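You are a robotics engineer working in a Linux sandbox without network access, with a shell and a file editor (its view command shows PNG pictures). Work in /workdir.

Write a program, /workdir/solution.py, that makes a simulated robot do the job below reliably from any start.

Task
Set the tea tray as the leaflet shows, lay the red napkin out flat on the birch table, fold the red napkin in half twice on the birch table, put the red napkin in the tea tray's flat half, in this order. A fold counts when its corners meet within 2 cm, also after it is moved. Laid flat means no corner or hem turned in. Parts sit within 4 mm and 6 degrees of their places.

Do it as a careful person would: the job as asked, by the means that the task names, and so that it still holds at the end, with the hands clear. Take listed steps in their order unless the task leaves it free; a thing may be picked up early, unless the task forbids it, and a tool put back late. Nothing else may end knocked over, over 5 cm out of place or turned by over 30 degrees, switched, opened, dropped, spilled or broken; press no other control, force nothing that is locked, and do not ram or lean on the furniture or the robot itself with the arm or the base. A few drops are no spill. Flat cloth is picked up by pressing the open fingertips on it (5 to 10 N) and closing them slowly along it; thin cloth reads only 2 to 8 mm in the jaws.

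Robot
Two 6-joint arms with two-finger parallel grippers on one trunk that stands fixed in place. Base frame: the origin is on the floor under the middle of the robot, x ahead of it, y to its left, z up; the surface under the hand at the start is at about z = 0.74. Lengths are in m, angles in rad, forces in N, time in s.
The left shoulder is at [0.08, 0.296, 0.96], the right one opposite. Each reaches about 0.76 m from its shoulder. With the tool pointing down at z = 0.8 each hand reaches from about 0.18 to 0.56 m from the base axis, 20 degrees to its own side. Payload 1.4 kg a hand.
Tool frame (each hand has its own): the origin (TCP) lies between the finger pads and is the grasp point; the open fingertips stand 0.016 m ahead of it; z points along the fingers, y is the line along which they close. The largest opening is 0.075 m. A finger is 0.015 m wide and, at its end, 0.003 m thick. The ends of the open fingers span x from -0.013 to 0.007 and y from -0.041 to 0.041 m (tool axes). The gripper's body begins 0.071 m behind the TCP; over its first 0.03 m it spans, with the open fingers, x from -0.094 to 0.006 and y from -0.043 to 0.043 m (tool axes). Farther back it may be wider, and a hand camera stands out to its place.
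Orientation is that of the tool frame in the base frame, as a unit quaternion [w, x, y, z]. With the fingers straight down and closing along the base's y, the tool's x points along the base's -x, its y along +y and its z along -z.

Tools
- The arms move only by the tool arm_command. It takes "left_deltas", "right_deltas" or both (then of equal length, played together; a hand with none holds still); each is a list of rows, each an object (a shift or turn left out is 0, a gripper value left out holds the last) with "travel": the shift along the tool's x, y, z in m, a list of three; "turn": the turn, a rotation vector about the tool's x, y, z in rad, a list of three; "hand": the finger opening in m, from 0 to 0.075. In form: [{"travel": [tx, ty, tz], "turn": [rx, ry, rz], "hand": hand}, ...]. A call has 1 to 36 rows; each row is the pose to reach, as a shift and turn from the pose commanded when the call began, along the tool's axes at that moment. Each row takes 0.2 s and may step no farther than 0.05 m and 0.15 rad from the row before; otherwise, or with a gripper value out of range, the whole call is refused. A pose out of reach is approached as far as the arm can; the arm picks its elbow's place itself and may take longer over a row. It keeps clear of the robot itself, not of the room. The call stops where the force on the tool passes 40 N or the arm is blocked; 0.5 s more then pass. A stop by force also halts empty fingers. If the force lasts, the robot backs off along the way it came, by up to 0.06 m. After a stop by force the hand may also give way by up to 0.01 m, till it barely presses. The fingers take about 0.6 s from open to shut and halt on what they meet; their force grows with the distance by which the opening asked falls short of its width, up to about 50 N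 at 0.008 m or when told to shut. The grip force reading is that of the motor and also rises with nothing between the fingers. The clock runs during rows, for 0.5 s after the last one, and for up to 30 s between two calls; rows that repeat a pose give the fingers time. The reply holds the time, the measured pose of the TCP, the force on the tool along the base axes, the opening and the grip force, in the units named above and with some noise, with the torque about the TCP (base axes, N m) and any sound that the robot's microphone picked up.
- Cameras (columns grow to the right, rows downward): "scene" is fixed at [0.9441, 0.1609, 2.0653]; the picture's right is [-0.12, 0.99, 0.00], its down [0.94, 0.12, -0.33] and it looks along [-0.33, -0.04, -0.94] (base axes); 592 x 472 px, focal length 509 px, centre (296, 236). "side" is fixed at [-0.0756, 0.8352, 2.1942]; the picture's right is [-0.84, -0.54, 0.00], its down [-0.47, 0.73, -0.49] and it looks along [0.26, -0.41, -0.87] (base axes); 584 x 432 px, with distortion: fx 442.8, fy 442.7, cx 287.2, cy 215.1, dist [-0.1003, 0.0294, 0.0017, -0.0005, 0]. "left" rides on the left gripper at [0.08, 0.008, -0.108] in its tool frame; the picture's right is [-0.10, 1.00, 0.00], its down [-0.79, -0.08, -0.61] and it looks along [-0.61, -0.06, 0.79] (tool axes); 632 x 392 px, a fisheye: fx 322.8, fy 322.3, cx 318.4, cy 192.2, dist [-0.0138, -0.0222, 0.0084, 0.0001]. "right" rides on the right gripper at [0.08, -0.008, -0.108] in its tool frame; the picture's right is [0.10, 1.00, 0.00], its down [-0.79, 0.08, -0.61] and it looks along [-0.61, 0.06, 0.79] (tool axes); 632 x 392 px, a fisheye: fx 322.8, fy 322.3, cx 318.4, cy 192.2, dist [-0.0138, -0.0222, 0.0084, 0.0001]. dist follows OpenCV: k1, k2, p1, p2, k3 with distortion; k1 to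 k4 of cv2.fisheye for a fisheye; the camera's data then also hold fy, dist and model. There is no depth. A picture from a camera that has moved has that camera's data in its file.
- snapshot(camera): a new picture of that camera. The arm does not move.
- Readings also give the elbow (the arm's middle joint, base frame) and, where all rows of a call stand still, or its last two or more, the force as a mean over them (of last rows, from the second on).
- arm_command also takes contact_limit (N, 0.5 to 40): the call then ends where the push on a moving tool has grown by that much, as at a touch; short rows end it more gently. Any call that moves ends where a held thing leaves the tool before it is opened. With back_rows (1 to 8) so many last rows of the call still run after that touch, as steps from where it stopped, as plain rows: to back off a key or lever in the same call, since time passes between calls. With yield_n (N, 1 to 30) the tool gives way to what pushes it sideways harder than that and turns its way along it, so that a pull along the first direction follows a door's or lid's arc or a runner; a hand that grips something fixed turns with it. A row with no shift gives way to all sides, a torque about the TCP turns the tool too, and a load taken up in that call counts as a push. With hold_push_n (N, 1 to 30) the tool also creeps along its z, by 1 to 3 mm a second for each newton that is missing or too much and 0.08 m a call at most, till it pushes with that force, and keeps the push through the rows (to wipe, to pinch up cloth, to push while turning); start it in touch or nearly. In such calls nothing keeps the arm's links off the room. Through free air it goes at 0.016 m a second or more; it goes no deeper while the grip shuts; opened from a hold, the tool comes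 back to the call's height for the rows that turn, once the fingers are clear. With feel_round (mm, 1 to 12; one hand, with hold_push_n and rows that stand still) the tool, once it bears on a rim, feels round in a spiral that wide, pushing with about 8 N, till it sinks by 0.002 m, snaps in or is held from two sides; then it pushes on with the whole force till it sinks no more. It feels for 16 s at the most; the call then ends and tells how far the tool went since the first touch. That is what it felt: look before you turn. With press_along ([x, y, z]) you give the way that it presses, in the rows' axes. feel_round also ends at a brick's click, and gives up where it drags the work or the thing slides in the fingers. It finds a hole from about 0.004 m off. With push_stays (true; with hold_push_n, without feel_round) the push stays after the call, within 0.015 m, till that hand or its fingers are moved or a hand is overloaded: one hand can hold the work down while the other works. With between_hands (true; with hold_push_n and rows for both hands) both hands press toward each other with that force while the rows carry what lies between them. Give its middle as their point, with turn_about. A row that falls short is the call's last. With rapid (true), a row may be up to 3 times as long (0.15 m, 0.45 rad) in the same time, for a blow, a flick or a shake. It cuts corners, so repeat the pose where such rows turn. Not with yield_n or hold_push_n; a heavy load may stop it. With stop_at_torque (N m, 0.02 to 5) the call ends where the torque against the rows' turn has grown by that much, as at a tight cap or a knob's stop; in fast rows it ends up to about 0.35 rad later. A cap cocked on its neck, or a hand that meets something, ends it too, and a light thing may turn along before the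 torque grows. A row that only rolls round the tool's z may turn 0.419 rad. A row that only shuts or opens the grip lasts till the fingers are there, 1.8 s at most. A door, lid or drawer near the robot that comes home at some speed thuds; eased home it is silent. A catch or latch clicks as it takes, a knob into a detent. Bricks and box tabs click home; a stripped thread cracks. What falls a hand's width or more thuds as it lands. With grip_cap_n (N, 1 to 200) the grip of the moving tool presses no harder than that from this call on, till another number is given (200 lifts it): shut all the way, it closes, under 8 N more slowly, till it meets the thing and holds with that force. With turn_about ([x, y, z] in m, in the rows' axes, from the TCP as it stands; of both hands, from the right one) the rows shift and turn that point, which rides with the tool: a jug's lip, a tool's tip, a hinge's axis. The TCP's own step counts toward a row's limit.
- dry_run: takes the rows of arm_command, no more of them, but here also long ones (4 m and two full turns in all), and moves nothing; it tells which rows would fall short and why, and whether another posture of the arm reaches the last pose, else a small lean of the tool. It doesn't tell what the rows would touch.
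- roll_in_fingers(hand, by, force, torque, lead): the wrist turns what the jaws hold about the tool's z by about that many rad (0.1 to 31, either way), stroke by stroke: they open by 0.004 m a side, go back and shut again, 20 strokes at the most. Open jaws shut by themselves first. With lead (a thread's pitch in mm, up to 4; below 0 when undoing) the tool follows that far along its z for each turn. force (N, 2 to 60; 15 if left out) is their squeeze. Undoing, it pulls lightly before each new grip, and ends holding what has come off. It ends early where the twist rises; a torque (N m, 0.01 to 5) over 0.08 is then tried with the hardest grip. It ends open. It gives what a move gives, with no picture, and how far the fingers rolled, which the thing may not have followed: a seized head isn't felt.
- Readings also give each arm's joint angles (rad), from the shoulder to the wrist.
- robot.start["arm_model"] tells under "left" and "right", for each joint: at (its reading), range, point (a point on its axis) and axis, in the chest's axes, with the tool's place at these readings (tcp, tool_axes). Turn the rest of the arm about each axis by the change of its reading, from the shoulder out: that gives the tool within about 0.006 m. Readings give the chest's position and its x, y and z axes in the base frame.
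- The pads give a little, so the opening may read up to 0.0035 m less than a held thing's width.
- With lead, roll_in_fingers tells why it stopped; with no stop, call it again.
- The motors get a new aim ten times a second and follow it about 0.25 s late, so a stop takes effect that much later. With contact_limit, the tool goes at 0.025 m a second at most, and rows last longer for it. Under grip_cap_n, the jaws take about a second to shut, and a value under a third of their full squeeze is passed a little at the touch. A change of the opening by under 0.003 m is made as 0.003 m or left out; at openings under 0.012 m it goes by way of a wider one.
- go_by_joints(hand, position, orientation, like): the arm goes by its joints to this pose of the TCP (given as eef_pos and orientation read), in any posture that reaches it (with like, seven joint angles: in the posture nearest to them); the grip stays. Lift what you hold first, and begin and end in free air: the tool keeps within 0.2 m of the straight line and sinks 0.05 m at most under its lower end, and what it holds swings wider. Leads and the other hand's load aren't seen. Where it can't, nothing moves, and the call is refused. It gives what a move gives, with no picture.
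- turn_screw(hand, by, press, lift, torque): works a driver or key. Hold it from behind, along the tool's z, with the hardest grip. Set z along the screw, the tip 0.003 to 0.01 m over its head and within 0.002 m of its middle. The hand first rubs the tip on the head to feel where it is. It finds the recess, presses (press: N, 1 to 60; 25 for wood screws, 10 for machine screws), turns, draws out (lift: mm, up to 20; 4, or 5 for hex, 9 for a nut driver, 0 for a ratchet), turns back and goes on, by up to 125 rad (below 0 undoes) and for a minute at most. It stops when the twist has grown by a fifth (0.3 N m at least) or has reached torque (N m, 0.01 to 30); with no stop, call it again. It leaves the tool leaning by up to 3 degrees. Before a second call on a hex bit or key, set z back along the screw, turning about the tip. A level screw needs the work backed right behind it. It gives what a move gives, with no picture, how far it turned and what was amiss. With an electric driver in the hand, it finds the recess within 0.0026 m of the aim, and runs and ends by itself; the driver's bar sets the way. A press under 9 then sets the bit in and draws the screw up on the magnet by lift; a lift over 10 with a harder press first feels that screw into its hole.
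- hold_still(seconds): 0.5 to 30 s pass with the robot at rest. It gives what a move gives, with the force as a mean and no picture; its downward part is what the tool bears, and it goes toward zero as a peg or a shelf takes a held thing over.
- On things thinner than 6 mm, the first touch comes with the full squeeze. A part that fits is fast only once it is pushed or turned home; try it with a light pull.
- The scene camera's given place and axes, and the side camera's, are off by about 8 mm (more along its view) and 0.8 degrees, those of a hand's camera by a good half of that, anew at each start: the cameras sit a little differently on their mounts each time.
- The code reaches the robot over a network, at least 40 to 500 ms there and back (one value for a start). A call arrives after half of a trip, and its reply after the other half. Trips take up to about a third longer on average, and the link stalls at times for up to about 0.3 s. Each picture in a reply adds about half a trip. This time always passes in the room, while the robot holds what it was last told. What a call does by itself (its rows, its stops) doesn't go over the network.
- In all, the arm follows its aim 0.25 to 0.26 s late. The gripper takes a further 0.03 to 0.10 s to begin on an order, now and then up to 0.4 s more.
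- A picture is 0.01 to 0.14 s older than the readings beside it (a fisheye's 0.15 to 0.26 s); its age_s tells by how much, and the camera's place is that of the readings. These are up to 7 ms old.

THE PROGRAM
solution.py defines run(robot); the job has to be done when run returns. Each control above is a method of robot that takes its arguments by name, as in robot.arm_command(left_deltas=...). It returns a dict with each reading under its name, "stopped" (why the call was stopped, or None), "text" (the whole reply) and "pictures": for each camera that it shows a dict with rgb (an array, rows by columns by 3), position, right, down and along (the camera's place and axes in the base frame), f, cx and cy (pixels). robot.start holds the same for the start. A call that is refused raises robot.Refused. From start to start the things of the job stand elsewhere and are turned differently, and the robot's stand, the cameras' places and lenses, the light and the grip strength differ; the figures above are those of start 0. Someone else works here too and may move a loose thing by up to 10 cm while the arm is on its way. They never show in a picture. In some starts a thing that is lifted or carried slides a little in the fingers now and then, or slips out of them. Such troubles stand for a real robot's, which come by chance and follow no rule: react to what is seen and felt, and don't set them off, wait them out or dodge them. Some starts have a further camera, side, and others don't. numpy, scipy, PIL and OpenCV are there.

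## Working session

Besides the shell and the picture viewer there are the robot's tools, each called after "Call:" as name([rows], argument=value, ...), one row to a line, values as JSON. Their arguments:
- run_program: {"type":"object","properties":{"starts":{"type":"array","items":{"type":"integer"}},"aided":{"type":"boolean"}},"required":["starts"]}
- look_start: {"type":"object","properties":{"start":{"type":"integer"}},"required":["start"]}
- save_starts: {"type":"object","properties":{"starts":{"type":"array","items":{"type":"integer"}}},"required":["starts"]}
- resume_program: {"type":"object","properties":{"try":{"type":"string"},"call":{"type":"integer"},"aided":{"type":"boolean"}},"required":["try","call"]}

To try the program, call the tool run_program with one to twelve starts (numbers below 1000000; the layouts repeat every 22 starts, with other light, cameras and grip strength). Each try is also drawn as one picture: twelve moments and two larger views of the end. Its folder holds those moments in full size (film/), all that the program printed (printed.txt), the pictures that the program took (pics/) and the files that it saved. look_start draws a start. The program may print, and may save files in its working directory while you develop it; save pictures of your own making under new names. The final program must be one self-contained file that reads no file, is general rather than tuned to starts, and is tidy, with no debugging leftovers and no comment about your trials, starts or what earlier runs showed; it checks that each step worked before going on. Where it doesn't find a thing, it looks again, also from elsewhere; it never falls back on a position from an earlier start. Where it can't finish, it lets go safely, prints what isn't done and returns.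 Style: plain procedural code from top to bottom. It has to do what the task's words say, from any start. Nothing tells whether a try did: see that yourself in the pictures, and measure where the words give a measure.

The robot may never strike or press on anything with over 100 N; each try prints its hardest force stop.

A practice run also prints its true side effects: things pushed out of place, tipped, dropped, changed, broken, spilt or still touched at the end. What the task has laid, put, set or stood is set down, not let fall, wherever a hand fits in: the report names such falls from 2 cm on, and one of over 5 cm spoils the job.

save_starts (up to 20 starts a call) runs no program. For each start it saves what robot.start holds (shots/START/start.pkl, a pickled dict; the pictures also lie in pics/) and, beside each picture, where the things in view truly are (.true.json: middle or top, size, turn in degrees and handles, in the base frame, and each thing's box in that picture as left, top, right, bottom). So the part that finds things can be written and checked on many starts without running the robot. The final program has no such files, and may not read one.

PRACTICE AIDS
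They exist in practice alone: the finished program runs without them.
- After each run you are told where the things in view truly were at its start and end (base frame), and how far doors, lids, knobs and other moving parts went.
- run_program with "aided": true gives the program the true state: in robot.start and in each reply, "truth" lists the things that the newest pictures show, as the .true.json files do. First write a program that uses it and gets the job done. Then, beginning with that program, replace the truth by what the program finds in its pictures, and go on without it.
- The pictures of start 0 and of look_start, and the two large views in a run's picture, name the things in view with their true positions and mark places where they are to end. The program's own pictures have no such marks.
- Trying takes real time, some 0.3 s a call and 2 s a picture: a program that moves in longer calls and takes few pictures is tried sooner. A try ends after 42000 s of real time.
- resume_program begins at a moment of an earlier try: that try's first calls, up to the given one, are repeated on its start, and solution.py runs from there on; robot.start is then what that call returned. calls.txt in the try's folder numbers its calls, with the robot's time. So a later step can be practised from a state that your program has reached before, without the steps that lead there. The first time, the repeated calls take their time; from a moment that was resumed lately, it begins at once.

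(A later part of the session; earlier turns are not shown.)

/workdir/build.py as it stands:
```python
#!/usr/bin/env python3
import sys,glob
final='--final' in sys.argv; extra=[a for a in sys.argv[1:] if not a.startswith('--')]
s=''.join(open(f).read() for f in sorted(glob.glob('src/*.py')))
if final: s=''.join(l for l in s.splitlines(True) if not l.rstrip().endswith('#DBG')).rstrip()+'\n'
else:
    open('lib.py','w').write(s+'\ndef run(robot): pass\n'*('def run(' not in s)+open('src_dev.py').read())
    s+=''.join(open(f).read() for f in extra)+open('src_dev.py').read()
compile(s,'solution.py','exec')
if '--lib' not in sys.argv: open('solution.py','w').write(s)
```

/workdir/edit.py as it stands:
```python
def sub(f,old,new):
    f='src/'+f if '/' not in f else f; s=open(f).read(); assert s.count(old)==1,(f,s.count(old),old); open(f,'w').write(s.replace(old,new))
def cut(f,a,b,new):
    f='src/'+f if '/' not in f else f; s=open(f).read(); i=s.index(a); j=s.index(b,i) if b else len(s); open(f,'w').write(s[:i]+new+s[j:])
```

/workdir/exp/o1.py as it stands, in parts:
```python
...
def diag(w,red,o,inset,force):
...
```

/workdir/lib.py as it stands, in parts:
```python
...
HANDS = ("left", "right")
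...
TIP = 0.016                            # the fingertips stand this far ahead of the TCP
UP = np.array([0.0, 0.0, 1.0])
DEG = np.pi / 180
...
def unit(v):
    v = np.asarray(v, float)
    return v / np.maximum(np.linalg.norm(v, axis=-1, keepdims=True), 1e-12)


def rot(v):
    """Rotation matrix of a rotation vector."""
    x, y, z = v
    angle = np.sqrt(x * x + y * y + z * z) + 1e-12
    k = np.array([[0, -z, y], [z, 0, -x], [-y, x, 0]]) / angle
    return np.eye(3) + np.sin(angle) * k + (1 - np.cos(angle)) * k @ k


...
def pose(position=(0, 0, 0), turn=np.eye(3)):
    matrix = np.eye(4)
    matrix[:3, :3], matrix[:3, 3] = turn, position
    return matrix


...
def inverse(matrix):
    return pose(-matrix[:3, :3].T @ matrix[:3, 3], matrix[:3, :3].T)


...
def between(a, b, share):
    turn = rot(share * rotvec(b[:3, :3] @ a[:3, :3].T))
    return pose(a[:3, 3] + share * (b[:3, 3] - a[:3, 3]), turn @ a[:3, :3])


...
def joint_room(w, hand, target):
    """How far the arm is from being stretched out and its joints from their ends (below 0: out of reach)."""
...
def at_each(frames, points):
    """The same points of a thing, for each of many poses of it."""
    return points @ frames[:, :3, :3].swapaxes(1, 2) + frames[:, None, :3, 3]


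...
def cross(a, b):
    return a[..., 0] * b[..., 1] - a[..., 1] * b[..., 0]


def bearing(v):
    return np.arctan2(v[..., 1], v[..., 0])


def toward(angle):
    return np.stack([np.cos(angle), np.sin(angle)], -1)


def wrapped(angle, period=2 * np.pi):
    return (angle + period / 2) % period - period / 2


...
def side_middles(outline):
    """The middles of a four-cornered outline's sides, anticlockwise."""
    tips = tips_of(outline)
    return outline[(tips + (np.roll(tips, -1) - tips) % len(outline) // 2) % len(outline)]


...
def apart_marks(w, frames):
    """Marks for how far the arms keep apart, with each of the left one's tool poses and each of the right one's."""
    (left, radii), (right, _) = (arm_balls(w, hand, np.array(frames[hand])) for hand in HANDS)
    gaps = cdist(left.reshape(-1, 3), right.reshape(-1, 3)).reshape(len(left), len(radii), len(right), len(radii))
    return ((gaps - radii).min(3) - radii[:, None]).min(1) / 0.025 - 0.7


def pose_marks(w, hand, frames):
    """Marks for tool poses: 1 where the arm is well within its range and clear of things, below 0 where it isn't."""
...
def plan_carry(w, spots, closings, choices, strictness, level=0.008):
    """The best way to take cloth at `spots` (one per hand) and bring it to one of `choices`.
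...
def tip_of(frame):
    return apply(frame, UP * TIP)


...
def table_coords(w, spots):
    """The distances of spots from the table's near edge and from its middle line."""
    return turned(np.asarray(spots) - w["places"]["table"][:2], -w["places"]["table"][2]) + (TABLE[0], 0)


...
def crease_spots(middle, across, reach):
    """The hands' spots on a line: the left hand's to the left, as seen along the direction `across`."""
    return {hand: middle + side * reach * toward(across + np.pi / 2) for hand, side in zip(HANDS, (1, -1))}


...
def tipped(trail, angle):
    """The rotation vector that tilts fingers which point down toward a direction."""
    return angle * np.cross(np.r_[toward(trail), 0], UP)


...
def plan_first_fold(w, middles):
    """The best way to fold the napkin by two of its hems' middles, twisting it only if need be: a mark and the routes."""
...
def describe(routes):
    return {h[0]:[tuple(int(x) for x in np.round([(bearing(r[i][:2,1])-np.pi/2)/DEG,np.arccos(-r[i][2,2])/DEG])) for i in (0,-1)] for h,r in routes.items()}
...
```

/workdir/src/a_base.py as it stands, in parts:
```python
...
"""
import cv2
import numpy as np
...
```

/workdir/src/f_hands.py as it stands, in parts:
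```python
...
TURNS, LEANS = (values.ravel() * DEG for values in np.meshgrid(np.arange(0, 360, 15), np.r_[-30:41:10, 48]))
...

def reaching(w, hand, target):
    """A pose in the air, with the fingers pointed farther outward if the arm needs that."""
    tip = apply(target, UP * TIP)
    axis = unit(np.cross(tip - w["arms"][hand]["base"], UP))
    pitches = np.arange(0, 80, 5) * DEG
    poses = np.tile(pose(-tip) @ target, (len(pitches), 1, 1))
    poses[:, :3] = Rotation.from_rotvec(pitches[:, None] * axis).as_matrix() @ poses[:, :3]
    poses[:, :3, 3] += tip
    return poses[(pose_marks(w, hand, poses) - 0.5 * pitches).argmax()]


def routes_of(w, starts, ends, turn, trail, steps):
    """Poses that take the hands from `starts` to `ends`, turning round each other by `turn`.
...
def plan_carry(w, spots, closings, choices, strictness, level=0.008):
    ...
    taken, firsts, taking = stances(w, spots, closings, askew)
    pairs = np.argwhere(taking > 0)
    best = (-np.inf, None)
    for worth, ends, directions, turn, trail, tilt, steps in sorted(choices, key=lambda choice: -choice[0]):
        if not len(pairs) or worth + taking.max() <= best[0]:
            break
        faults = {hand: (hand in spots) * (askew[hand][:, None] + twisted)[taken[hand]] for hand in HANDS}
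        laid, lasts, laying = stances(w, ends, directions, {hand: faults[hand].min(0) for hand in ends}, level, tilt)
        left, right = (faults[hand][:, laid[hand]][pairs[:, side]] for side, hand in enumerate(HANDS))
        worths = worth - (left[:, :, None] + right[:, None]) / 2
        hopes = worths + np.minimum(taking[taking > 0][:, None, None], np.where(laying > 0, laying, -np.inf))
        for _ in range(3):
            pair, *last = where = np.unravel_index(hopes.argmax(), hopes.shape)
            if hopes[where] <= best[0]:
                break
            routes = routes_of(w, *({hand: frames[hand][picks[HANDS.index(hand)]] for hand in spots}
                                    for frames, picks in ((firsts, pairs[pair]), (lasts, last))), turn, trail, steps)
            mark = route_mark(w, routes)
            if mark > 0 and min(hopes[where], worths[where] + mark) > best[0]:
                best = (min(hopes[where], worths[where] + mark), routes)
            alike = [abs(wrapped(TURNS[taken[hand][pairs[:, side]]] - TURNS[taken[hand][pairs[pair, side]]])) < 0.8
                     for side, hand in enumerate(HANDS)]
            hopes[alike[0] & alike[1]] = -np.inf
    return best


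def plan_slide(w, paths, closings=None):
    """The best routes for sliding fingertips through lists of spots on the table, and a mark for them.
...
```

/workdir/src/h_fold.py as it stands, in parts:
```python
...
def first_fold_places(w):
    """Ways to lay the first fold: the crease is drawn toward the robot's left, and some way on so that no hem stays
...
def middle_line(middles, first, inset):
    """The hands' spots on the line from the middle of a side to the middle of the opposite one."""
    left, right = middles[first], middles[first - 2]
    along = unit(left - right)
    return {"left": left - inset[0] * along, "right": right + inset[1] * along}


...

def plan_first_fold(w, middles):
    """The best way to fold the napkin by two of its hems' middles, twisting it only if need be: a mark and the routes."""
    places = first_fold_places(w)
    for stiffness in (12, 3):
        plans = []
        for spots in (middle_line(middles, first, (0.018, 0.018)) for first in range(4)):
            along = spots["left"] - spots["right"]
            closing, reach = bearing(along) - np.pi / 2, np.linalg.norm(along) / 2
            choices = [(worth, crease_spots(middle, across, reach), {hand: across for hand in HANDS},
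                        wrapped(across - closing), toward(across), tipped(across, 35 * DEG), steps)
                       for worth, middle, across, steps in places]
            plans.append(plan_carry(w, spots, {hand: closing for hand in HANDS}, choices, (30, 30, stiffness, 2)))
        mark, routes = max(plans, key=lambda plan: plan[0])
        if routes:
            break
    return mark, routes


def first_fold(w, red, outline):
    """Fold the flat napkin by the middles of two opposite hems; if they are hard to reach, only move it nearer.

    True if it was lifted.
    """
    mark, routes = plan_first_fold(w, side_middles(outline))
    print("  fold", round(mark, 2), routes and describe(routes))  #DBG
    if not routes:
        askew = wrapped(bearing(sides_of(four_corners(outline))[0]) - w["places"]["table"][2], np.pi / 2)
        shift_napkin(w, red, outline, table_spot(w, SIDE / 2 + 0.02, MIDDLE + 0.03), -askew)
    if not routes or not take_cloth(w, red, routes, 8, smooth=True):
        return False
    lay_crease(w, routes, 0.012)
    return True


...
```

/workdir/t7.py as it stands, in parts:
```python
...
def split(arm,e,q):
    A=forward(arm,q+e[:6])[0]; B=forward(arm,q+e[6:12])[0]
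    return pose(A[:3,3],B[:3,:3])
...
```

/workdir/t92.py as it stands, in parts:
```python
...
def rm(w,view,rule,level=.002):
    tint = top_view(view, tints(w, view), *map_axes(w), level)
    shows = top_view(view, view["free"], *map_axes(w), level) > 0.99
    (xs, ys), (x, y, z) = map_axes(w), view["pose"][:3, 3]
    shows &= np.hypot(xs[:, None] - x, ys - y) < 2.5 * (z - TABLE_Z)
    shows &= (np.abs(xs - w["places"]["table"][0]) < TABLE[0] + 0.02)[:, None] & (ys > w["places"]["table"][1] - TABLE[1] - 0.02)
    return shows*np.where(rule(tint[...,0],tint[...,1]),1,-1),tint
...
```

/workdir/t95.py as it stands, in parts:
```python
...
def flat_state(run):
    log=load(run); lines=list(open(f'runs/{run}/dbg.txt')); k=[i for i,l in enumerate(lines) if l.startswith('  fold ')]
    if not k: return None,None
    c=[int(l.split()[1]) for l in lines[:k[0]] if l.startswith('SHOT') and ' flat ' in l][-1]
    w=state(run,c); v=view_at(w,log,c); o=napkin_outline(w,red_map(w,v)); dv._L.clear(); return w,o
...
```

```bash
cd /workdir && cat > t97.py <<'E'
from t95 import *
w,o=flat_state(sys.argv[1]); rm=lib.route_mark; n=[0]
def route_mark(w,routes):
    m=rm(w,routes); n[0]+=1
    if n[0]<int(sys.argv[2]):
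        print(str(describe(routes)).replace(' ',''),np.round(table_coords(w,tip_of(routes['left'][-1])[:2]),2),'ap',np.round(np.diag(apart_marks(w,routes)).min(),1),*[(h[0],int(pose_marks(w,h,np.array(r)).argmin()),round(float(pose_marks(w,h,np.array(r)).min()),2),round(float(joint_room(w,h,np.array(r)).min()),2)) for h,r in routes.items()], np.diag(apart_marks(w,routes)).argmin())
    return m
lib.route_mark=route_mark
m,R=plan_first_fold(w,side_middles(o)); print(m,n)
E
python t97.py 115_start311 25; python t97.py 114_start287 12;  python t97.py 115_start308 14
```

```text
{'l':[(-174,10),(13,41)],'r':[(6,20),(-183,34)]} [ 0.32 -0.18] ap -0.8 ('l', 4, -5.07, -0.61) ('r', 7, -5.45, -0.65) 2
{'l':[(-174,0),(15,51)],'r':[(6,30),(-186,31)]} [ 0.34 -0.18] ap -1.5 ('l', 4, -6.63, -0.8) ('r', 7, -5.96, -0.72) 4
{'l':[(-174,10),(13,41)],'r':[(6,20),(-183,34)]} [ 0.32 -0.21] ap -0.8 ('l', 4, -5.24, -0.63) ('r', 7, -7.25, -0.87) 2
{'l':[(-174,0),(15,35)],'r':[(6,30),(-185,33)]} [ 0.3  -0.12] ap -0.3 ('l', 3, -5.2, -0.62) ('r', 5, -2.85, -0.34) 2
{'l':[(-174,10),(12,41)],'r':[(6,20),(-183,34)]} [ 0.32 -0.12] ap -0.8 ('l', 3, -5.12, -0.61) ('r', 7, -2.24, -0.27) 2
{'l':[(-174,0),(-3,44)],'r':[(6,30),(-185,30)]} [ 0.34 -0.12] ap -0.5 ('l', 3, -5.72, -0.69) ('r', 7, -3.14, -0.38) 4
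{'l':[(-174,10),(13,41)],'r':[(6,20),(-183,34)]} [ 0.32 -0.18] ap -0.8 ('l', 3, -5.03, -0.6) ('r', 7, -2.7, -0.32) 2
{'l':[(-174,0),(15,51)],'r':[(6,30),(-186,31)]} [ 0.34 -0.18] ap -1.5 ('l', 4, -6.5, -0.78) ('r', 7, -3.68, -0.44) 4
{'l':[(-174,0),(-3,44)],'r':[(6,30),(-183,34)]} [ 0.34 -0.09] ap -0.5 ('l', 3, -5.79, -0.69) ('r', 7, -2.01, -0.24) 4
{'l':[(-174,0),(-3,39)],'r':[(6,30),(-185,30)]} [ 0.32 -0.06] ap -0.3 ('l', 3, -5.9, -0.71) ('r', 5, -3.15, -0.38) 2
{'l':[(-174,10),(12,41)],'r':[(6,20),(-183,34)]} [ 0.32 -0.15] ap -0.8 ('l', 3, -5.05, -0.61) ('r', 7, -3.74, -0.45) 2
{'l':[(-174,0),(15,51)],'r':[(6,30),(-185,31)]} [ 0.34 -0.15] ap -1.5 ('l', 4, -6.48, -0.78) ('r', 7, -4.48, -0.54) 4
{'l':[(-174,10),(13,41)],'r':[(6,20),(-183,34)]} [ 0.32 -0.21] ap -0.8 ('l', 4, -5.1, -0.61) ('r', 7, -4.53, -0.54) 2
{'l':[(-174,0),(-3,44)],'r':[(6,30),(-185,30)]} [ 0.34 -0.06] ap -0.5 ('l', 3, -5.87, -0.7) ('r', 5, -3.11, -0.37) 4
{'l':[(-174,0),(15,51)],'r':[(6,30),(-191,26)]} [ 0.36 -0.15] ap -1.5 ('l', 4, -6.35, -0.76) ('r', 7, -5.02, -0.6) 4
{'l':[(-174,10),(12,41)],'r':[(6,20),(-183,34)]} [ 0.32 -0.09] ap -0.8 ('l', 3, -5.2, -0.62) ('r', 5, -1.82, -0.22) 2
{'l':[(-174,0),(15,35)],'r':[(6,30),(-185,33)]} [ 0.3  -0.15] ap -0.3 ('l', 3, -5.13, -0.62) ('r', 5, -1.96, -0.24) 2
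{'l':[(-174,0),(15,35)],'r':[(6,30),(-185,33)]} [ 0.3  -0.12] ap -0.3 ('l', 3, -5.25, -0.63) ('r', 5, -3.83, -0.46) 2
{'l':[(-174,10),(12,41)],'r':[(6,20),(-183,34)]} [ 0.32 -0.12] ap -0.8 ('l', 3, -5.17, -0.62) ('r', 5, -2.04, -0.24) 2
{'l':[(-174,0),(-3,44)],'r':[(6,30),(-185,30)]} [ 0.34 -0.12] ap -0.5 ('l', 3, -5.77, -0.69) ('r', 5, -2.03, -0.24) 4
{'l':[(-174,0),(-3,44)],'r':[(6,30),(-183,34)]} [ 0.34 -0.09] ap -0.5 ('l', 3, -5.84, -0.7) ('r', 5, -2.79, -0.33) 4
{'l':[(-174,0),(-3,39)],'r':[(6,30),(-185,30)]} [ 0.32 -0.06] ap -0.3 ('l', 3, -5.95, -0.71) ('r', 5, -4.0, -0.48) 2
{'l':[(-174,10),(12,41)],'r':[(6,20),(-183,34)]} [ 0.32 -0.15] ap -0.8 ('l', 3, -5.1, -0.61) ('r', 5, -1.28, -0.15) 2
{'l':[(-174,0),(15,51)],'r':[(6,30),(-185,31)]} [ 0.34 -0.15] ap -1.5 ('l', 4, -6.34, -0.76) ('r', 7, -2.32, -0.28) 4
-47.862220117469526 [166]
{'l':[(-7,40),(-130,41)],'r':[(-7,40),(-183,35)]} [ 0.21 -0.1 ] ap 0.1 ('l', 6, 0.98, 0.12) ('r', 5, -3.45, -0.41) 2
{'l':[(-7,30),(-147,39)],'r':[(-7,40),(-187,27)]} [ 0.21 -0.19] ap -0.1 ('l', 7, -1.51, -0.18) ('r', 6, -3.61, -0.43) 1
{'l':[(-7,40),(-130,41)],'r':[(-7,40),(-183,35)]} [ 0.21 -0.1 ] ap 0.1 ('l', 0, 1.0, 0.13) ('r', 5, -4.66, -0.56) 2
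{'l':[(-7,30),(-147,39)],'r':[(-7,40),(-187,27)]} [ 0.21 -0.19] ap -0.1 ('l', 12, 0.78, 0.09) ('r', 5, -2.38, -0.29) 1
{'l':[(-7,30),(-130,41)],'r':[(-7,40),(-190,16)]} [ 0.25 -0.1 ] ap -0.1 ('l', 7, 0.56, 0.07) ('r', 5, -3.41, -0.41) 1
{'l':[(-7,30),(-130,50)],'r':[(-7,40),(-191,16)]} [ 0.25 -0.13] ap -0.1 ('l', 7, -1.65, -0.2) ('r', 6, -2.72, -0.33) 1
{'l':[(-7,40),(-130,41)],'r':[(-7,40),(-188,22)]} [ 0.23 -0.1 ] ap 0.1 ('l', 0, 1.0, 0.14) ('r', 5, -3.42, -0.41) 2
{'l':[(-7,30),(-130,48)],'r':[(-7,40),(-189,19)]} [ 0.23 -0.13] ap -0.1 ('l', 7, -0.63, -0.08) ('r', 5, -2.62, -0.31) 1
{'l':[(-7,30),(-147,39)],'r':[(-7,40),(-190,20)]} [ 0.23 -0.16] ap -0.1 ('l', 7, -1.05, -0.13) ('r', 6, -3.05, -0.37) 1
{'l':[(-7,40),(-130,48)],'r':[(-7,40),(-185,30)]} [ 0.21 -0.13] ap 0.1 ('l', 7, 0.4, 0.05) ('r', 5, -2.96, -0.36) 2
{'l':[(-7,30),(-147,39)],'r':[(-7,40),(-185,31)]} [ 0.21 -0.16] ap -0.1 ('l', 7, -0.03, -0.0) ('r', 6, -2.33, -0.28) 1
-inf [18]
{'l':[(-88,10),(-147,35)],'r':[(-88,0),(-183,35)]} [ 0.34 -0.15] ap 0.1 ('l', 7, 0.38, 0.05) ('r', 5, -6.55, -0.79) 12
{'l':[(-88,10),(-147,35)],'r':[(-268,0),(-183,35)]} [ 0.34 -0.15] ap 0.1 ('l', 7, 0.38, 0.05) ('r', 7, -3.86, -0.46) 12
{'l':[(-88,20),(-133,47)],'r':[(-268,20),(30,40)]} [ 0.3  -0.13] ap 0.5 ('l', 8, -3.57, -0.14) ('r', 0, 1.0, 0.19) 11
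{'l':[(-88,20),(-133,47)],'r':[(-88,20),(12,35)]} [ 0.3  -0.13] ap 1.2 ('l', 8, -3.57, -0.14) ('r', 0, 1.0, 0.13) 12
{'l':[(-88,10),(-147,34)],'r':[(-88,10),(-183,34)]} [ 0.32 -0.18] ap 0.7 ('l', 7, 0.41, 0.05) ('r', 5, -6.84, -0.82) 0
{'l':[(-88,10),(-147,34)],'r':[(-268,10),(-183,34)]} [ 0.32 -0.18] ap 0.7 ('l', 7, 0.41, 0.05) ('r', 7, -2.9, -0.35) 11
{'l':[(-88,10),(-147,35)],'r':[(-88,0),(-183,35)]} [ 0.34 -0.18] ap 0.1 ('l', 7, -1.1, -0.13) ('r', 5, -5.77, -0.69) 12
{'l':[(-88,10),(-147,35)],'r':[(-268,0),(-183,35)]} [ 0.34 -0.18] ap 0.1 ('l', 7, -1.1, -0.13) ('r', 7, -5.24, -0.63) 12
{'l':[(-88,10),(-133,42)],'r':[(-268,10),(30,36)]} [ 0.32 -0.13] ap 0.5 ('l', 8, -3.34, -0.19) ('r', 0, 1.0, 0.35) 12
{'l':[(-88,0),(-132,35)],'r':[(-88,0),(48,35)]} [ 0.33 -0.13] ap 0.7 ('l', 6, -1.64, -0.17) ('r', 4, -5.37, -0.64) 11
{'l':[(-88,10),(-149,40)],'r':[(-88,10),(-183,39)]} [ 0.36 -0.18] ap 0.1 ('l', 7, -2.04, -0.24) ('r', 7, -7.14, -0.86) 12
{'l':[(-88,10),(-149,40)],'r':[(-268,0),(-183,39)]} [ 0.36 -0.18] ap 0.1 ('l', 7, -2.04, -0.24) ('r', 7, -7.14, -0.86) 12
{'l':[(-88,10),(-147,35)],'r':[(-88,0),(-183,35)]} [ 0.34 -0.21] ap 0.1 ('l', 7, -2.56, -0.31) ('r', 7, -6.71, -0.81) 12
0.7519219060133528 [127]
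```

```bash
cd /workdir && cp -r src src_bak17 && PYTHONPATH=. python - <<'E'
from edit import *
cut('src/f_hands.py','        for _ in range(3):\n            pair, *last','    return best\n\n\ndef plan_slide','''        for _ in range(8):
            pair, *last = where = np.unravel_index(hopes.argmax(), hopes.shape)
            if hopes[where] <= best[0]:
                break
            routes = routes_of(w, *({hand: frames[hand][picks[HANDS.index(hand)]] for hand in spots}
                                    for frames, picks in ((firsts, pairs[pair]), (lasts, last))), turn, trail, steps)
            mark = route_mark(w, routes)
            if mark > 0 and min(hopes[where], worths[where] + mark) > best[0]:
                best = (min(hopes[where], worths[where] + mark), routes)
            alike = [np.outer(np.cos(TURNS[taken[hand][pairs[:, side]]] - TURNS[taken[hand][pairs[pair, side]]]) > 0.7,
                              TURNS[laid[hand]] == TURNS[laid[hand][last[side]]]) for side, hand in enumerate(HANDS)]
            alike = alike[0][:, :, None], alike[1][:, None]
            hopes[np.broadcast_to(alike[0] & alike[1], hopes.shape)] = -np.inf
            for hand, route in routes.items():
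                if pose_marks(w, hand, np.array(route)).min() < -1:
                    hopes[np.broadcast_to(alike[HANDS.index(hand)], hopes.shape)] = -np.inf
''')
E
./build.py --lib; cat > t98.py <<'E'
from t95 import *
with Pool(2) as p:
    for o in p.imap(f,[os.path.basename(glob.glob(f'runs/11?_start{s}')[0]) for s in sys.argv[1].split(',')]): print(o,flush=True)
E
OMP_NUM_THREADS=1 python t98.py 286,287,289,291,308,311,312,247,253,260
```

```text
286 [0.63 0.17] [ 0.17 -0.27] -4 0s none
287 [0.73 0.13] [ 0.21 -0.28] -8 3s none
289 [0.64 0.11] [ 0.19 -0.29] 2 5s 0.99 {l:[(-88,10),(-153,34)],r:[(-268,20),(27,38)]} tw[-17,-17] ac-45 M[0.19,-0.25] | 0.24 {l:[(-45,44),(-90,45)],r:[(-45,35),(-90,20)]}
291 [0.73 0.12] [ 0.2  -0.28] 4 2s 2.03 {l:[(-86,30),(-135,36)],r:[(-266,10),(45,36)]} tw[0,0] ac-45 M[0.14,-0.22] | -0.04 {l:[(-45,48),(-90,49)],r:[(-225,25),(90,12)]}
308 [0.64 0.16] [ 0.17 -0.27] 2 4s 2.05 {l:[(-88,10),(-150,36)],r:[(-268,20),(12,35)]} tw[0,-17] ac-60 M[0.21,-0.34] | 0.30 {l:[(-60,44),(-90,45)],r:[(-60,35),(-90,20)]}
311 [0.64 0.11] [ 0.2  -0.28] 5 6s 1.03 {l:[(-86,10),(-153,34)],r:[(-266,20),(27,38)]} tw[-17,-17] ac-45 M[0.19,-0.25] | 0.24 {l:[(-45,44),(-90,45)],r:[(-45,35),(-90,20)]}
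312 [0.74 0.11] [ 0.2  -0.27] 6 2s 1.83 {l:[(-84,30),(-135,40)],r:[(-264,20),(27,38)]} tw[0,-17] ac-45 M[0.09,-0.25] | -0.24 {l:[(-45,44),(-75,45)],r:[(-45,35),(-75,20)]}
247 [0.73 0.12] [ 0.2  -0.28] 6 3s 2.04 {l:[(-84,30),(-135,40)],r:[(-264,20),(45,40)]} tw[0,0] ac-45 M[0.11,-0.22] | -0.04 {l:[(-45,48),(-90,49)],r:[(-225,25),(90,12)]}
253 [0.74 0.11] [ 0.2  -0.28] 2 2s 1.93 {l:[(-89,40),(-135,45)],r:[(-269,20),(27,38)]} tw[0,-17] ac-45 M[0.09,-0.25] | 0.08 {l:[(-45,44),(-90,45)],r:[(-45,35),(-90,20)]}
260 [0.63 0.12] [ 0.18 -0.28] 6 5s 0.79 {l:[(-83,10),(-153,34)],r:[(-263,20),(27,38)]} tw[-18,-18] ac-45 M[0.19,-0.25] | 0.18 {l:[(-45,44),(-90,45)],r:[(-45,35),(-90,20)]}
```

```bash
cd /workdir && PYTHONPATH=. python - <<'E'
from edit import *
cut('src/f_hands.py','def reaching(','def route_mark(','''def reaching(w, hand, targets):
    """Poses in the air, with the fingers pointed farther outward where the arm needs that; and their marks."""
    tips, pitches = at_each(targets, TIP * UP[None]), np.arange(0, 80, 5) * DEG
    turns = pitches[:, None] * unit(np.cross(tips - w["arms"][hand]["base"], UP))
    poses = np.repeat(targets[:, None], len(pitches), 1)
    poses[..., :3, 3] -= tips
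    poses[..., :3, :] = Rotation.from_rotvec(turns.reshape(-1, 3)).as_matrix().reshape(turns.shape + (3,)) @ poses[..., :3, :]
    poses[..., :3, 3] += tips
    marks = pose_marks(w, hand, poses.reshape(-1, 4, 4)).reshape(poses.shape[:2])
    best = np.arange(len(targets)), (marks - 0.5 * pitches).argmax(1)
    return poses[best], marks[best]


def routes_of(w, starts, ends, turn, trail, steps):
    """Poses that take the hands from `starts` to `ends`, turning round each other by `turn`.

    A step is the share of the way, a shift along `trail` and a rise.
    """
    first, last = (np.mean([frame[:3, 3] for frame in frames.values()], 0) for frames in (starts, ends))
    return {hand: [starts[hand], *reaching(w, hand, np.array([
        pose(first + share * (last - first) + np.r_[ahead * trail, up], rot(share * turn * UP))
        @ between(pose(-first) @ starts[hand], inverse(pose(last, rot(turn * UP))) @ ends[hand], share)
        for share, ahead, up in steps]))[0]] for hand in starts}


''')
cut('src/f_hands.py','        left, right = (faults[hand][:, laid','    return best\n\n\ndef plan_slide','''        if worth + laying.max() <= best[0] or laying.max() <= 0:
            continue
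        _, ahead, up = max(steps, key=lambda step: step[:2].tolist())
        left, right = (reaching(w, hand, pose(np.r_[ahead * trail, up]) @ lasts[hand])[1] + 9 * (hand not in spots) for hand in HANDS)
        laying = np.minimum(laying, np.minimum.outer(left, right))
        left, right = (faults[hand][:, laid[hand]][pairs[:, side]] for side, hand in enumerate(HANDS))
        worths = worth - (left[:, :, None] + right[:, None]) / 2
        hopes = worths + np.minimum(taking[taking > 0][:, None, None], np.where(laying > 0, laying, -np.inf))
        for _ in range(5):
            pair, *last = where = np.unravel_index(hopes.argmax(), hopes.shape)
            if hopes[where] <= best[0]:
                break
            routes = routes_of(w, *({hand: frames[hand][picks[HANDS.index(hand)]] for hand in spots}
                                    for frames, picks in ((firsts, pairs[pair]), (lasts, last))), turn, trail, steps)
            mark = route_mark(w, routes)
            if mark > 0 and min(hopes[where], worths[where] + mark) > best[0]:
                best = (min(hopes[where], worths[where] + mark), routes)
            alike = [np.cos(turns[:, None] - turns) > 0.7 for hand in HANDS for turns in (TURNS[taken[hand]], TURNS[laid[hand]])]
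            hopes[np.ix_(alike[0][pairs[pair, 0], pairs[:, 0]] & alike[2][pairs[pair, 1], pairs[:, 1]],
                         alike[1][last[0]], alike[3][last[1]])] = -np.inf
''')
sub('src/f_hands.py','max(steps, key=lambda step: step[:2].tolist())','max(map(tuple, steps))')
E
./build.py --lib; OMP_NUM_THREADS=1 python t98.py 286,287,289,291,308,311,312,247,253,260
```

```text
286 [0.63 0.17] [ 0.17 -0.27] -4 0s none
287 [0.73 0.13] [ 0.21 -0.28] -8 3s none
289 [0.64 0.11] [ 0.19 -0.29] 2 3s 1.33 {l:[(-88,10),(-135,35)],r:[(-268,20),(27,35)]} tw[0,-17] ac-45 M[0.22,-0.28] | 0.07 {l:[(-45,48),(-90,49)],r:[(-45,30),(-90,16)]}
291 [0.73 0.12] [ 0.2  -0.28] 4 2s 2.03 {l:[(-86,30),(-135,36)],r:[(-266,10),(45,36)]} tw[0,0] ac-45 M[0.14,-0.22] | -0.04 {l:[(-45,48),(-90,49)],r:[(-225,25),(90,12)]}
308 [0.64 0.16] [ 0.17 -0.27] 2 2s 2.38 {l:[(-88,20),(-150,40)],r:[(-268,10),(48,34)]} tw[0,18] ac-60 M[0.24,-0.25] | 0.38 {l:[(-60,40),(-90,41)],r:[(-240,40),(90,24)]}
311 [0.64 0.11] [ 0.2  -0.28] 5 3s 1.57 {l:[(-86,0),(-150,40)],r:[(-266,10),(48,34)]} tw[0,18] ac-60 M[0.24,-0.22] | 0.38 {l:[(-60,40),(-90,41)],r:[(-240,40),(90,24)]}
312 [0.74 0.11] [ 0.2  -0.27] 6 2s 1.83 {l:[(-84,30),(-135,40)],r:[(-264,20),(27,38)]} tw[0,-17] ac-45 M[0.09,-0.25] | -0.24 {l:[(-45,44),(-75,45)],r:[(-45,35),(-75,20)]}
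247 [0.73 0.12] [ 0.2  -0.28] 6 2s 2.04 {l:[(-84,30),(-135,40)],r:[(-264,20),(45,40)]} tw[0,0] ac-45 M[0.11,-0.22] | -0.04 {l:[(-45,48),(-90,49)],r:[(-225,25),(90,12)]}
253 [0.74 0.11] [ 0.2  -0.28] 2 2s 1.93 {l:[(-89,40),(-135,45)],r:[(-269,20),(27,38)]} tw[0,-17] ac-45 M[0.09,-0.25] | 0.08 {l:[(-45,44),(-90,45)],r:[(-45,35),(-90,20)]}
260 [0.63 0.12] [ 0.18 -0.28] 6 2s 2.20 {l:[(-83,0),(-150,40)],r:[(-263,10),(48,34)]} tw[0,17] ac-60 M[0.24,-0.22] | 0.19 {l:[(-60,44),(-90,45)],r:[(-60,35),(-90,20)]}
```

```bash
cd /workdir && PYTHONPATH=. python - <<'E'
from edit import *
cut('src/h_fold.py','def plan_first_fold(','def first_fold(','''def plan_first_fold(w, middles):
    """The best way to fold the napkin by two of its hems' middles, twisting it only if need be: a mark and the routes."""
    places, best = first_fold_places(w), (0, None)
    for stiffness, askew, first in product((12, 3), (0, -8 * DEG, 8 * DEG), range(4)):
        spots = middle_line(middles, first, (0.018, 0.018))
        along, fault = spots["left"] - spots["right"], 2 * abs(askew) + (stiffness < 12)
        closing, reach = bearing(along) - np.pi / 2, np.linalg.norm(along) / 2
        choices = [(worth - fault, crease_spots(middle, across, reach), {hand: across for hand in HANDS},
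                    wrapped(across - closing), toward(across), tipped(across, 35 * DEG), steps)
                   for worth, middle, across, steps in places if worth - fault + 1 > best[0]]
        plan = plan_carry(w, spots, {"left": closing + askew, "right": closing}, choices, (30, 30, stiffness, 2))
        best = max(best, plan, key=lambda plan: plan[0])
    return best


''')
E
head -22 src/a_base.py; sed -i 's/^import cv2/from itertools import product\n\nimport cv2/' src/a_base.py; head -20 src/a_base.py; ./build.py --lib; OMP_NUM_THREADS=1 python t98.py 286,287,289,291,308,311,312,247,253,260
```

```text
"""Set the tea tray, lay the napkin flat, fold it twice and put it in the tray.

Poses are 4 x 4 matrices in the base frame; lengths are in metres and angles in radians.
The dict `w` holds all that the program knows about the robot and the room.
"""
import cv2
import numpy as np
from scipy.optimize import least_squares
from scipy.spatial.distance import cdist
from scipy.spatial.transform import Rotation

HANDS = ("left", "right")
JOINTS = [0, 1, 3, 4, 5, 6]            # the readings list a seventh joint, which is rigid
TABLE_Z = 0.74
OPEN = 0.075
TIP = 0.016                            # the fingertips stand this far ahead of the TCP
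UP = np.array([0.0, 0.0, 1.0])
DEG = np.pi / 180


# ---------------------------------------------------------------- geometry

"""Set the tea tray, lay the napkin flat, fold it twice and put it in the tray.

Poses are 4 x 4 matrices in the base frame; lengths are in metres and angles in radians.
The dict `w` holds all that the program knows about the robot and the room.
"""
from itertools import product

import cv2
import numpy as np
from scipy.optimize import least_squares
from scipy.spatial.distance import cdist
from scipy.spatial.transform import Rotation

HANDS = ("left", "right")
JOINTS = [0, 1, 3, 4, 5, 6]            # the readings list a seventh joint, which is rigid
TABLE_Z = 0.74
OPEN = 0.075
TIP = 0.016                            # the fingertips stand this far ahead of the TCP
UP = np.array([0.0, 0.0, 1.0])
DEG = np.pi / 180
286 [0.63 0.17] [ 0.17 -0.27] -4 0s none
287 [0.73 0.13] [ 0.21 -0.28] -8 5s 2.00 {l:[(90,30),(30,36)],r:[(82,0),(30,35)]} tw[-8,0] ac-60 M[0.14,-0.19] | 0.40 {l:[(-60,40),(-90,41)],r:[(-240,40),(90,24)]}
289 [0.64 0.11] [ 0.19 -0.29] 2 12s 1.33 {l:[(-88,10),(-135,35)],r:[(-268,20),(27,35)]} tw[0,-17] ac-45 M[0.22,-0.28] | 0.07 {l:[(-45,48),(-90,49)],r:[(-45,30),(-90,16)]}
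291 [0.73 0.12] [ 0.2  -0.28] 4 4s 2.29 {l:[(86,20),(30,35)],r:[(-266,10),(30,36)]} tw[8,0] ac-60 M[0.14,-0.22] | 0.39 {l:[(-60,40),(-90,41)],r:[(-240,40),(90,24)]}
308 [0.64 0.16] [ 0.17 -0.27] 2 5s 2.38 {l:[(-88,20),(-150,40)],r:[(-268,10),(48,34)]} tw[0,18] ac-60 M[0.24,-0.25] | 0.38 {l:[(-60,40),(-90,41)],r:[(-240,40),(90,24)]}
311 [0.64 0.11] [ 0.2  -0.28] 5 11s 1.57 {l:[(-86,0),(-150,40)],r:[(-266,10),(48,34)]} tw[0,18] ac-60 M[0.24,-0.22] | 0.38 {l:[(-60,40),(-90,41)],r:[(-240,40),(90,24)]}
312 [0.74 0.11] [ 0.2  -0.27] 6 3s 2.52 {l:[(88,20),(30,35)],r:[(-264,10),(27,34)]} tw[8,-2] ac-60 M[0.14,-0.19] | 0.01 {l:[(-60,30),(-90,31)],r:[(-240,48),(90,31)]}
247 [0.73 0.12] [ 0.2  -0.28] 6 4s 2.52 {l:[(88,10),(30,36)],r:[(-264,10),(30,36)]} tw[8,0] ac-60 M[0.13,-0.19] | 0.39 {l:[(-60,40),(-90,41)],r:[(-240,40),(90,24)]}
253 [0.74 0.11] [ 0.2  -0.28] 2 4s 2.28 {l:[(83,30),(30,35)],r:[(-269,10),(30,36)]} tw[8,0] ac-60 M[0.14,-0.19] | 0.16 {l:[(-60,40),(-90,41)],r:[(-240,40),(90,24)]}
260 [0.63 0.12] [ 0.18 -0.28] 6 6s 2.20 {l:[(-83,0),(-150,40)],r:[(-263,10),(48,34)]} tw[0,17] ac-60 M[0.24,-0.22] | 0.19 {l:[(-60,44),(-90,45)],r:[(-60,35),(-90,20)]}
```

```bash
cd /workdir && grep -n -A14 "FOLD1" runs/115_start312/dbg.txt | tail -22 | cut -c1-260; sed -n 60,280p src/a_base.py
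```

```text
79-  above {'l': array([ 0.1,  0.2, 11.8])}
80-  press {'l': (array([ 1. , -0.9,  0.5]), 8.6, -0.2)}
81-  press {'l': (array([ 0.9, -0.8,  0.2]), 8.2, -0.2)}
82-  press {'l': (array([ 0.6, -0.7, -0.2]), 10.2, -0.1)}
83-  pinch {'l': (0.0022, array([ 1.9, -1.8, -1.3]))}
84-SHOT 211 ridge t 393 open 0.4 top 75 sides [282, 9, 291, 3] diag [290, 283] z [3, 6, 1, 1] w [22, 445]
--
280:FOLD1 10:311 20:315 21:5 30:3 31:308 32:312 [154. 314. 154. 313.] 4 0.501
281-CHECKPOINT fold1_638 call 638 t 1165.7
282-  fold -0.05 {'l': [(-58, 35), (-90, 36)], 'r': [(-58, 40), (-90, 24)]}
283-  !! 639 1172.4 ['right hand out of reach, approached as far as the arm can: row 23 (row 23: joint 4 at its end (1 is at the shoulder); short by 0.007 m and 0.052 rad)']
284-  !! 641 1175.0 ['right hand out of reach, approached as far as the arm can: row 1 (row 1: joint 4 at its end (1 is at the shoulder); short by 0.006 m and 0.0 rad)']
285-  !! 642 1177.3 ['right hand out of reach, approached as far as the arm can: row 8 (row 8: joint 4 at its end (1 is at the shoulder); short by 0.006 m and 0.052 rad)']
286-  !! 644 1180.1 ['right hand out of reach, approached as far as the arm can: row 2 (row 2: joint 4 at its end (1 is at the shoulder); short by 0.009 m and 0.0 rad)']
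287-  !! 645 1182.8 ['right hand out of reach, approached as far as the arm can: row 9 (row 9: joint 4 at its end (1 is at the shoulder); short by 0.022 m and 0.122 rad)']
288-  !! 647 1185.6 ['right hand out of reach, approached as far as the arm can: row 1 (row 1: joint 4 at its end (1 is at the shoulder); short by 0.006 m and 0.0 rad)']
289-  !! 648 1188.3 ['right hand out of reach, approached as far as the arm can: row 9 (row 9: joint 4 at its end (1 is at the shoulder); short by 0.025 m and 0.122 rad)']
290-SHOT 651 fold2 t 1194 open 0.51 top 9 sides [311, 6, 313, 4] diag [316, 308] z [1, 1, 4, 3] w [745, 749]
291-FOLD2 10:311 20:315 21:5 30:3 31:308 32:312 [154. 314. 154. 313.] 4 0.501
292-CHECKPOINT fold2_651 call 651 t 1194.1
293-  fold -0.09 {'l': [(-58, 35), (-90, 36)], 'r': [(-58, 40), (-90, 24)]}
294-  !! 652 1200.6 ['right hand out of reach, approached as far as the arm can: row 23 (row 23: joint 4 at its end (1 is at the shoulder); short by 0.015 m and 0.087 rad)']

def apply(matrix, points):
    return np.asarray(points, float) @ matrix[:3, :3].T + matrix[:3, 3]


def shifted(matrix, by):
    return pose(matrix[:3, 3] + by, matrix[:3, :3])


def tool(azimuth, lean):
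    """Tool axes: level fingers that point down, leaned by `lean` toward `azimuth`."""
    return rot((0, 0, azimuth)) @ rot((0, -lean, 0)) @ np.diag([-1.0, 1.0, -1.0])


def between(a, b, share):
    turn = rot(share * rotvec(b[:3, :3] @ a[:3, :3].T))
    return pose(a[:3, 3] + share * (b[:3, 3] - a[:3, 3]), turn @ a[:3, :3])


def apart(a, b):
    """Distance and angle between two poses."""
    return np.linalg.norm(a[:3, 3] - b[:3, 3]), np.linalg.norm(rotvec(a[:3, :3] @ b[:3, :3].T))


# ---------------------------------------------------------------- the arms' kinematics

def forward(arm, q):
    """Tool pose and the joints' places for joint angles q."""
    turn, shift, places = np.eye(3), np.zeros(3), []
    for point, axis, angle in zip(arm["points"], arm["axes"], q - arm["at"]):
        places.append(turn @ point + shift)
        step = rot(turn @ axis * angle)
        turn, shift = step @ turn, step @ (shift - places[-1]) + places[-1]
    return pose(shift, turn) @ arm["tool"], np.array(places)


def make_arm(start, hand):
    """Link lengths and joint directions, from the model that the robot gives of itself."""
    model, chest = start["arm_model"][hand], np.array(start["chest position"])
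    arm = {"points": np.array(model["point"])[JOINTS] + chest, "axes": unit(np.array(model["axis"])[JOINTS]),
           "at": np.array(model["at"])[JOINTS], "range": np.array(model["range"])[JOINTS],
           "tool": pose(model["tcp"] + chest, Rotation.from_matrix(np.transpose(model["tool_axes"])).as_matrix())}
    square = np.array([0, 0, np.pi / 2, 0, np.pi / 2, 0])
    tip, places = forward(arm, square)
    axes = [rotvec(forward(arm, square + step)[0][:3, :3] @ tip[:3, :3].T) for step in np.eye(6)]
    wrist = np.array([places[4, 0], places[0, 1], places[5, 2]])
    fore = places[3] - places[2]
    arm.update(base=places[0], shoulder=places[1] - places[0], upper=places[2, 2] - places[1, 2],
               fore=np.hypot(fore[0], fore[2]), crank=np.arctan2(fore[2], fore[0]), link=wrist[0] - places[3, 0],
               wrist=apply(inverse(tip), wrist), signs=np.sign([axes[0][2], axes[4][2], axes[5][0]]))
    return arm


def solve_joints(arm, target):
    """Joint angles for a tool pose, or for each of many. Out of reach, the elbow's bend comes out below zero."""
    wrist = np.moveaxis(target[..., :3, :3] @ arm["wrist"] + target[..., :3, 3] - arm["base"], -1, 0)
    swing = np.arctan2(wrist[1], wrist[0])
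    x, y, z = np.moveaxis(target[..., :3, 1:3], (-2, -1), (0, 1))
    x, y = np.cos(swing) * x + np.sin(swing) * y, np.cos(swing) * y - np.sin(swing) * x
    pitch, yaw = np.arctan2(-z[1], x[1]), np.arcsin(np.clip(y[1], -1, 1))
    roll = np.arctan2(np.sin(pitch) * x[0] + np.cos(pitch) * z[0],
                      np.cos(yaw) * y[0] - np.sin(yaw) * (np.cos(pitch) * x[0] - np.sin(pitch) * z[0]))
    out = np.hypot(wrist[0], wrist[1]) - arm["shoulder"][0] - arm["link"] * np.cos(pitch)
    high = wrist[2] - arm["shoulder"][2] + arm["link"] * np.sin(pitch)
    cosine = (out ** 2 + high ** 2 - arm["upper"] ** 2 - arm["fore"] ** 2) / (2 * arm["upper"] * arm["fore"])
    bend = np.arccos(np.clip(cosine, -1, 1))
    lift = np.arctan2(out, high) - np.arctan2(arm["fore"] * np.sin(bend), arm["upper"] + arm["fore"] * np.cos(bend))
    elbow = bend + arm["crank"]
    return np.stack([arm["signs"][0] * swing, lift, elbow - np.maximum(cosine - 1, 0), pitch - lift - elbow + np.pi / 2,
                     np.pi / 2 + arm["signs"][1] * yaw, arm["signs"][2] * roll], -1)


# Per arm: joint offsets (6), sag of the three lifting joints (3), the base's seat (6), the camera's seat (6).
ARM_SIGMA = np.r_[[0.05] * 6, [0.04] * 3, [0.006] * 3, [0.012] * 3, 0.0035, 0.0035, 0.006, [0.006] * 3]


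def base_seat(arm, errors):
    return pose(arm["base"]) @ small_motion(errors[9:15]) @ pose(-arm["base"])


def correction(arm, errors, q):
    """The motion that takes the tool from where it is read to where it is."""
    read, places = forward(arm, q)
    levers = np.linalg.norm(apply(read, (-0.04, 0, -0.15))[:2] - places[1:4, :2], axis=1) - (0.3, 0.3, 0.06)
    offsets = errors[:6] + np.r_[0, errors[6:9] * levers * 3, 0, 0]
    return base_seat(arm, errors) @ forward(arm, q + offsets)[0] @ inverse(read)


def best_correction(w, hand, q):
    """The same, with what the hand's last picture added."""
    return w["local"][hand] @ correction(w["arms"][hand], w["errors"][hand], q)


def as_read(w, hand, target):
    """The pose that the arm will read when its tool truly is at `target`."""
    read = target
    for _ in range(3):
        read = inverse(best_correction(w, hand, solve_joints(w["arms"][hand], read))) @ target
    return read


def joint_room(w, hand, target):
    """How far the arm is from being stretched out and its joints from their ends (below 0: out of reach)."""
    arm, errors = w["arms"][hand], w["errors"][hand]
    q = solve_joints(arm, inverse(base_seat(arm, errors)) @ target)
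    bend = q[..., 2] - arm["crank"] - max(errors[2], 0)
    ends = np.minimum(q - errors[:6] - arm["range"][:, 0], arm["range"][:, 1] - q + errors[:6]).min(-1)
    return np.minimum(ends, 0.98 - np.cos(np.maximum(bend, 0)) + np.minimum(bend, 0))


def joints_now(w, hand):
    return np.array(w["reading"][hand + "_joint angles"])[JOINTS]


def read_pose(w, hand):
    s, x, y, z = w["reading"][hand + "_orientation"]
    return pose(w["reading"][hand + "_eef_pos"], Rotation.from_quat([x, y, z, s]).as_matrix())


def hand_pose(w, hand):
    return best_correction(w, hand, joints_now(w, hand)) @ read_pose(w, hand)


def opening(w, hand):
    return w["reading"][hand + "_width"]


# ---------------------------------------------------------------- moving

def play(w, paths, grips=None, **options):
    """Run rows of tool poses, one list per hand; `grips` holds an opening, or one per row. True if all ran."""
    count = max(len(path) for path in paths.values())
    for first in range(0, count, 36):
        rows = {}
        for hand, path in paths.items():
            rows[hand + "_deltas"] = []
            origin = inverse(w["commanded"][hand])
            for index in range(first, min(first + 36, count)):
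                w["commanded"][hand] = as_read(w, hand, path[min(index, len(path) - 1)])
                step = origin @ w["commanded"][hand]
                row = {"travel": step[:3, 3].tolist(), "turn": rotvec(step[:3, :3]).tolist()}
                if grips and hand in grips:
                    row["hand"] = float(np.clip(np.broadcast_to(grips[hand], count)[index], 0, OPEN))
                rows[hand + "_deltas"].append(row)
        w["reading"] = w["robot"].arm_command(**rows, **options)
        cut_short = bool(w["reading"]["stopped"]) or "out of reach" in w["reading"]["text"]
        if cut_short or "hold_push_n" in options:
            for hand in paths:
                w["commanded"][hand] = read_pose(w, hand)
        if cut_short:
            return False
    return True


def aim(w, hand):
    """Where the tool has been told to be."""
    commanded = w["commanded"][hand]
    return best_correction(w, hand, solve_joints(w["arms"][hand], commanded)) @ commanded


def rows_along(routes, speed):
    """Rows that lead each hand through its list of poses, in step, with a soft start and end."""
    legs = [max(max(apart(a, b)[0] / speed, apart(a, b)[1] / min(0.6, 5 * speed)) for a, b in pairs) + 1e-6
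            for pairs in zip(*[zip(route, route[1:]) for route in routes.values()])]
    marks = np.r_[0, np.cumsum(legs)]
    count = int(np.ceil(marks[-1] / 0.2))
    pace = np.r_[0.5, np.ones(count - 1), 0.5] if count > 1 else np.ones(1)
    steps = np.interp(np.cumsum(pace) / pace.sum() * marks[-1], marks, np.arange(len(marks)))
    legs = np.minimum(steps.astype(int), len(legs) - 1)
    return {hand: [between(route[leg], route[leg + 1], step - leg) for step, leg in zip(steps, legs)]
            for hand, route in routes.items()}


def move_hands(w, routes, speed=0.2, grips=None, rest=0, **options):
    """Move one or both hands through their lists of poses."""
    paths = rows_along({hand: [aim(w, hand)] + list(route) for hand, route in routes.items()}, speed)
    return play(w, {hand: path + path[-1:] * rest for hand, path in paths.items()}, grips, **options)


def move(w, hand, *route, speed=0.2, grip=None, rest=0, **options):
    return move_hands(w, {hand: route}, speed, None if grip is None else {hand: grip}, rest, **options)


def come_to_rest(w):
    """Wait till the soft joints have stopped creeping."""
    for _ in range(5):
        before = [read_pose(w, hand) for hand in HANDS]
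        w["reading"] = w["robot"].hold_still(seconds=0.5)
        if max(apart(a, read_pose(w, hand))[0] for a, hand in zip(before, HANDS)) < 0.0003:
            break


def sink_to(w, hand, target, **options):
    """Go down to a pose and rest there. Friction leaves the joints off their aim, by the same amount after each
    such descent, so from here on the reading is taken for the aim."""
    done = move(w, hand, target, speed=0.04, **options)
    come_to_rest(w)
    w["commanded"][hand] = read_pose(w, hand)
    print("    sunk", np.round((hand_pose(w, hand)[:3, 3] - target[:3, 3]) * 1000, 1))  #DBG
    return done


def come_down(w, hand, target, grip=None):
    """Reach a pose in free air from above, with every joint coming from the same side as the last time."""
    aside = 0.008 * unit(np.cross(UP, target[:3, 3] - w["arms"][hand]["base"]))
    move(w, hand, shifted(target, 0.012 * UP + aside), shifted(target, 0.012 * UP), speed=0.06, grip=grip)
    return sink_to(w, hand, target)


def set_grip(w, hand, width, rows=2, **options):
    return play(w, {hand: [aim(w, hand)] * rows}, {hand: width}, **options)


def make_world(robot):
    w = {"robot": robot, "reading": robot.start, "arms": {hand: make_arm(robot.start, hand) for hand in HANDS},
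         "errors": {hand: np.zeros(len(ARM_SIGMA)) for hand in HANDS},
         "local": {hand: np.eye(4) for hand in HANDS}, "parts": {}, "set": [], "held": {}, "steps done": 0,
         "fixed": [name for name in robot.start["pictures"] if name not in HANDS]}
    w["errors"].update({name: np.zeros(6) for name in w["fixed"]})
    w["commanded"] = {hand: read_pose(w, hand) for hand in HANDS}
    w["mounts"] = {hand: inverse(read_pose(w, hand)) @ stated_pose(robot.start["pictures"][hand]) for hand in HANDS}
```

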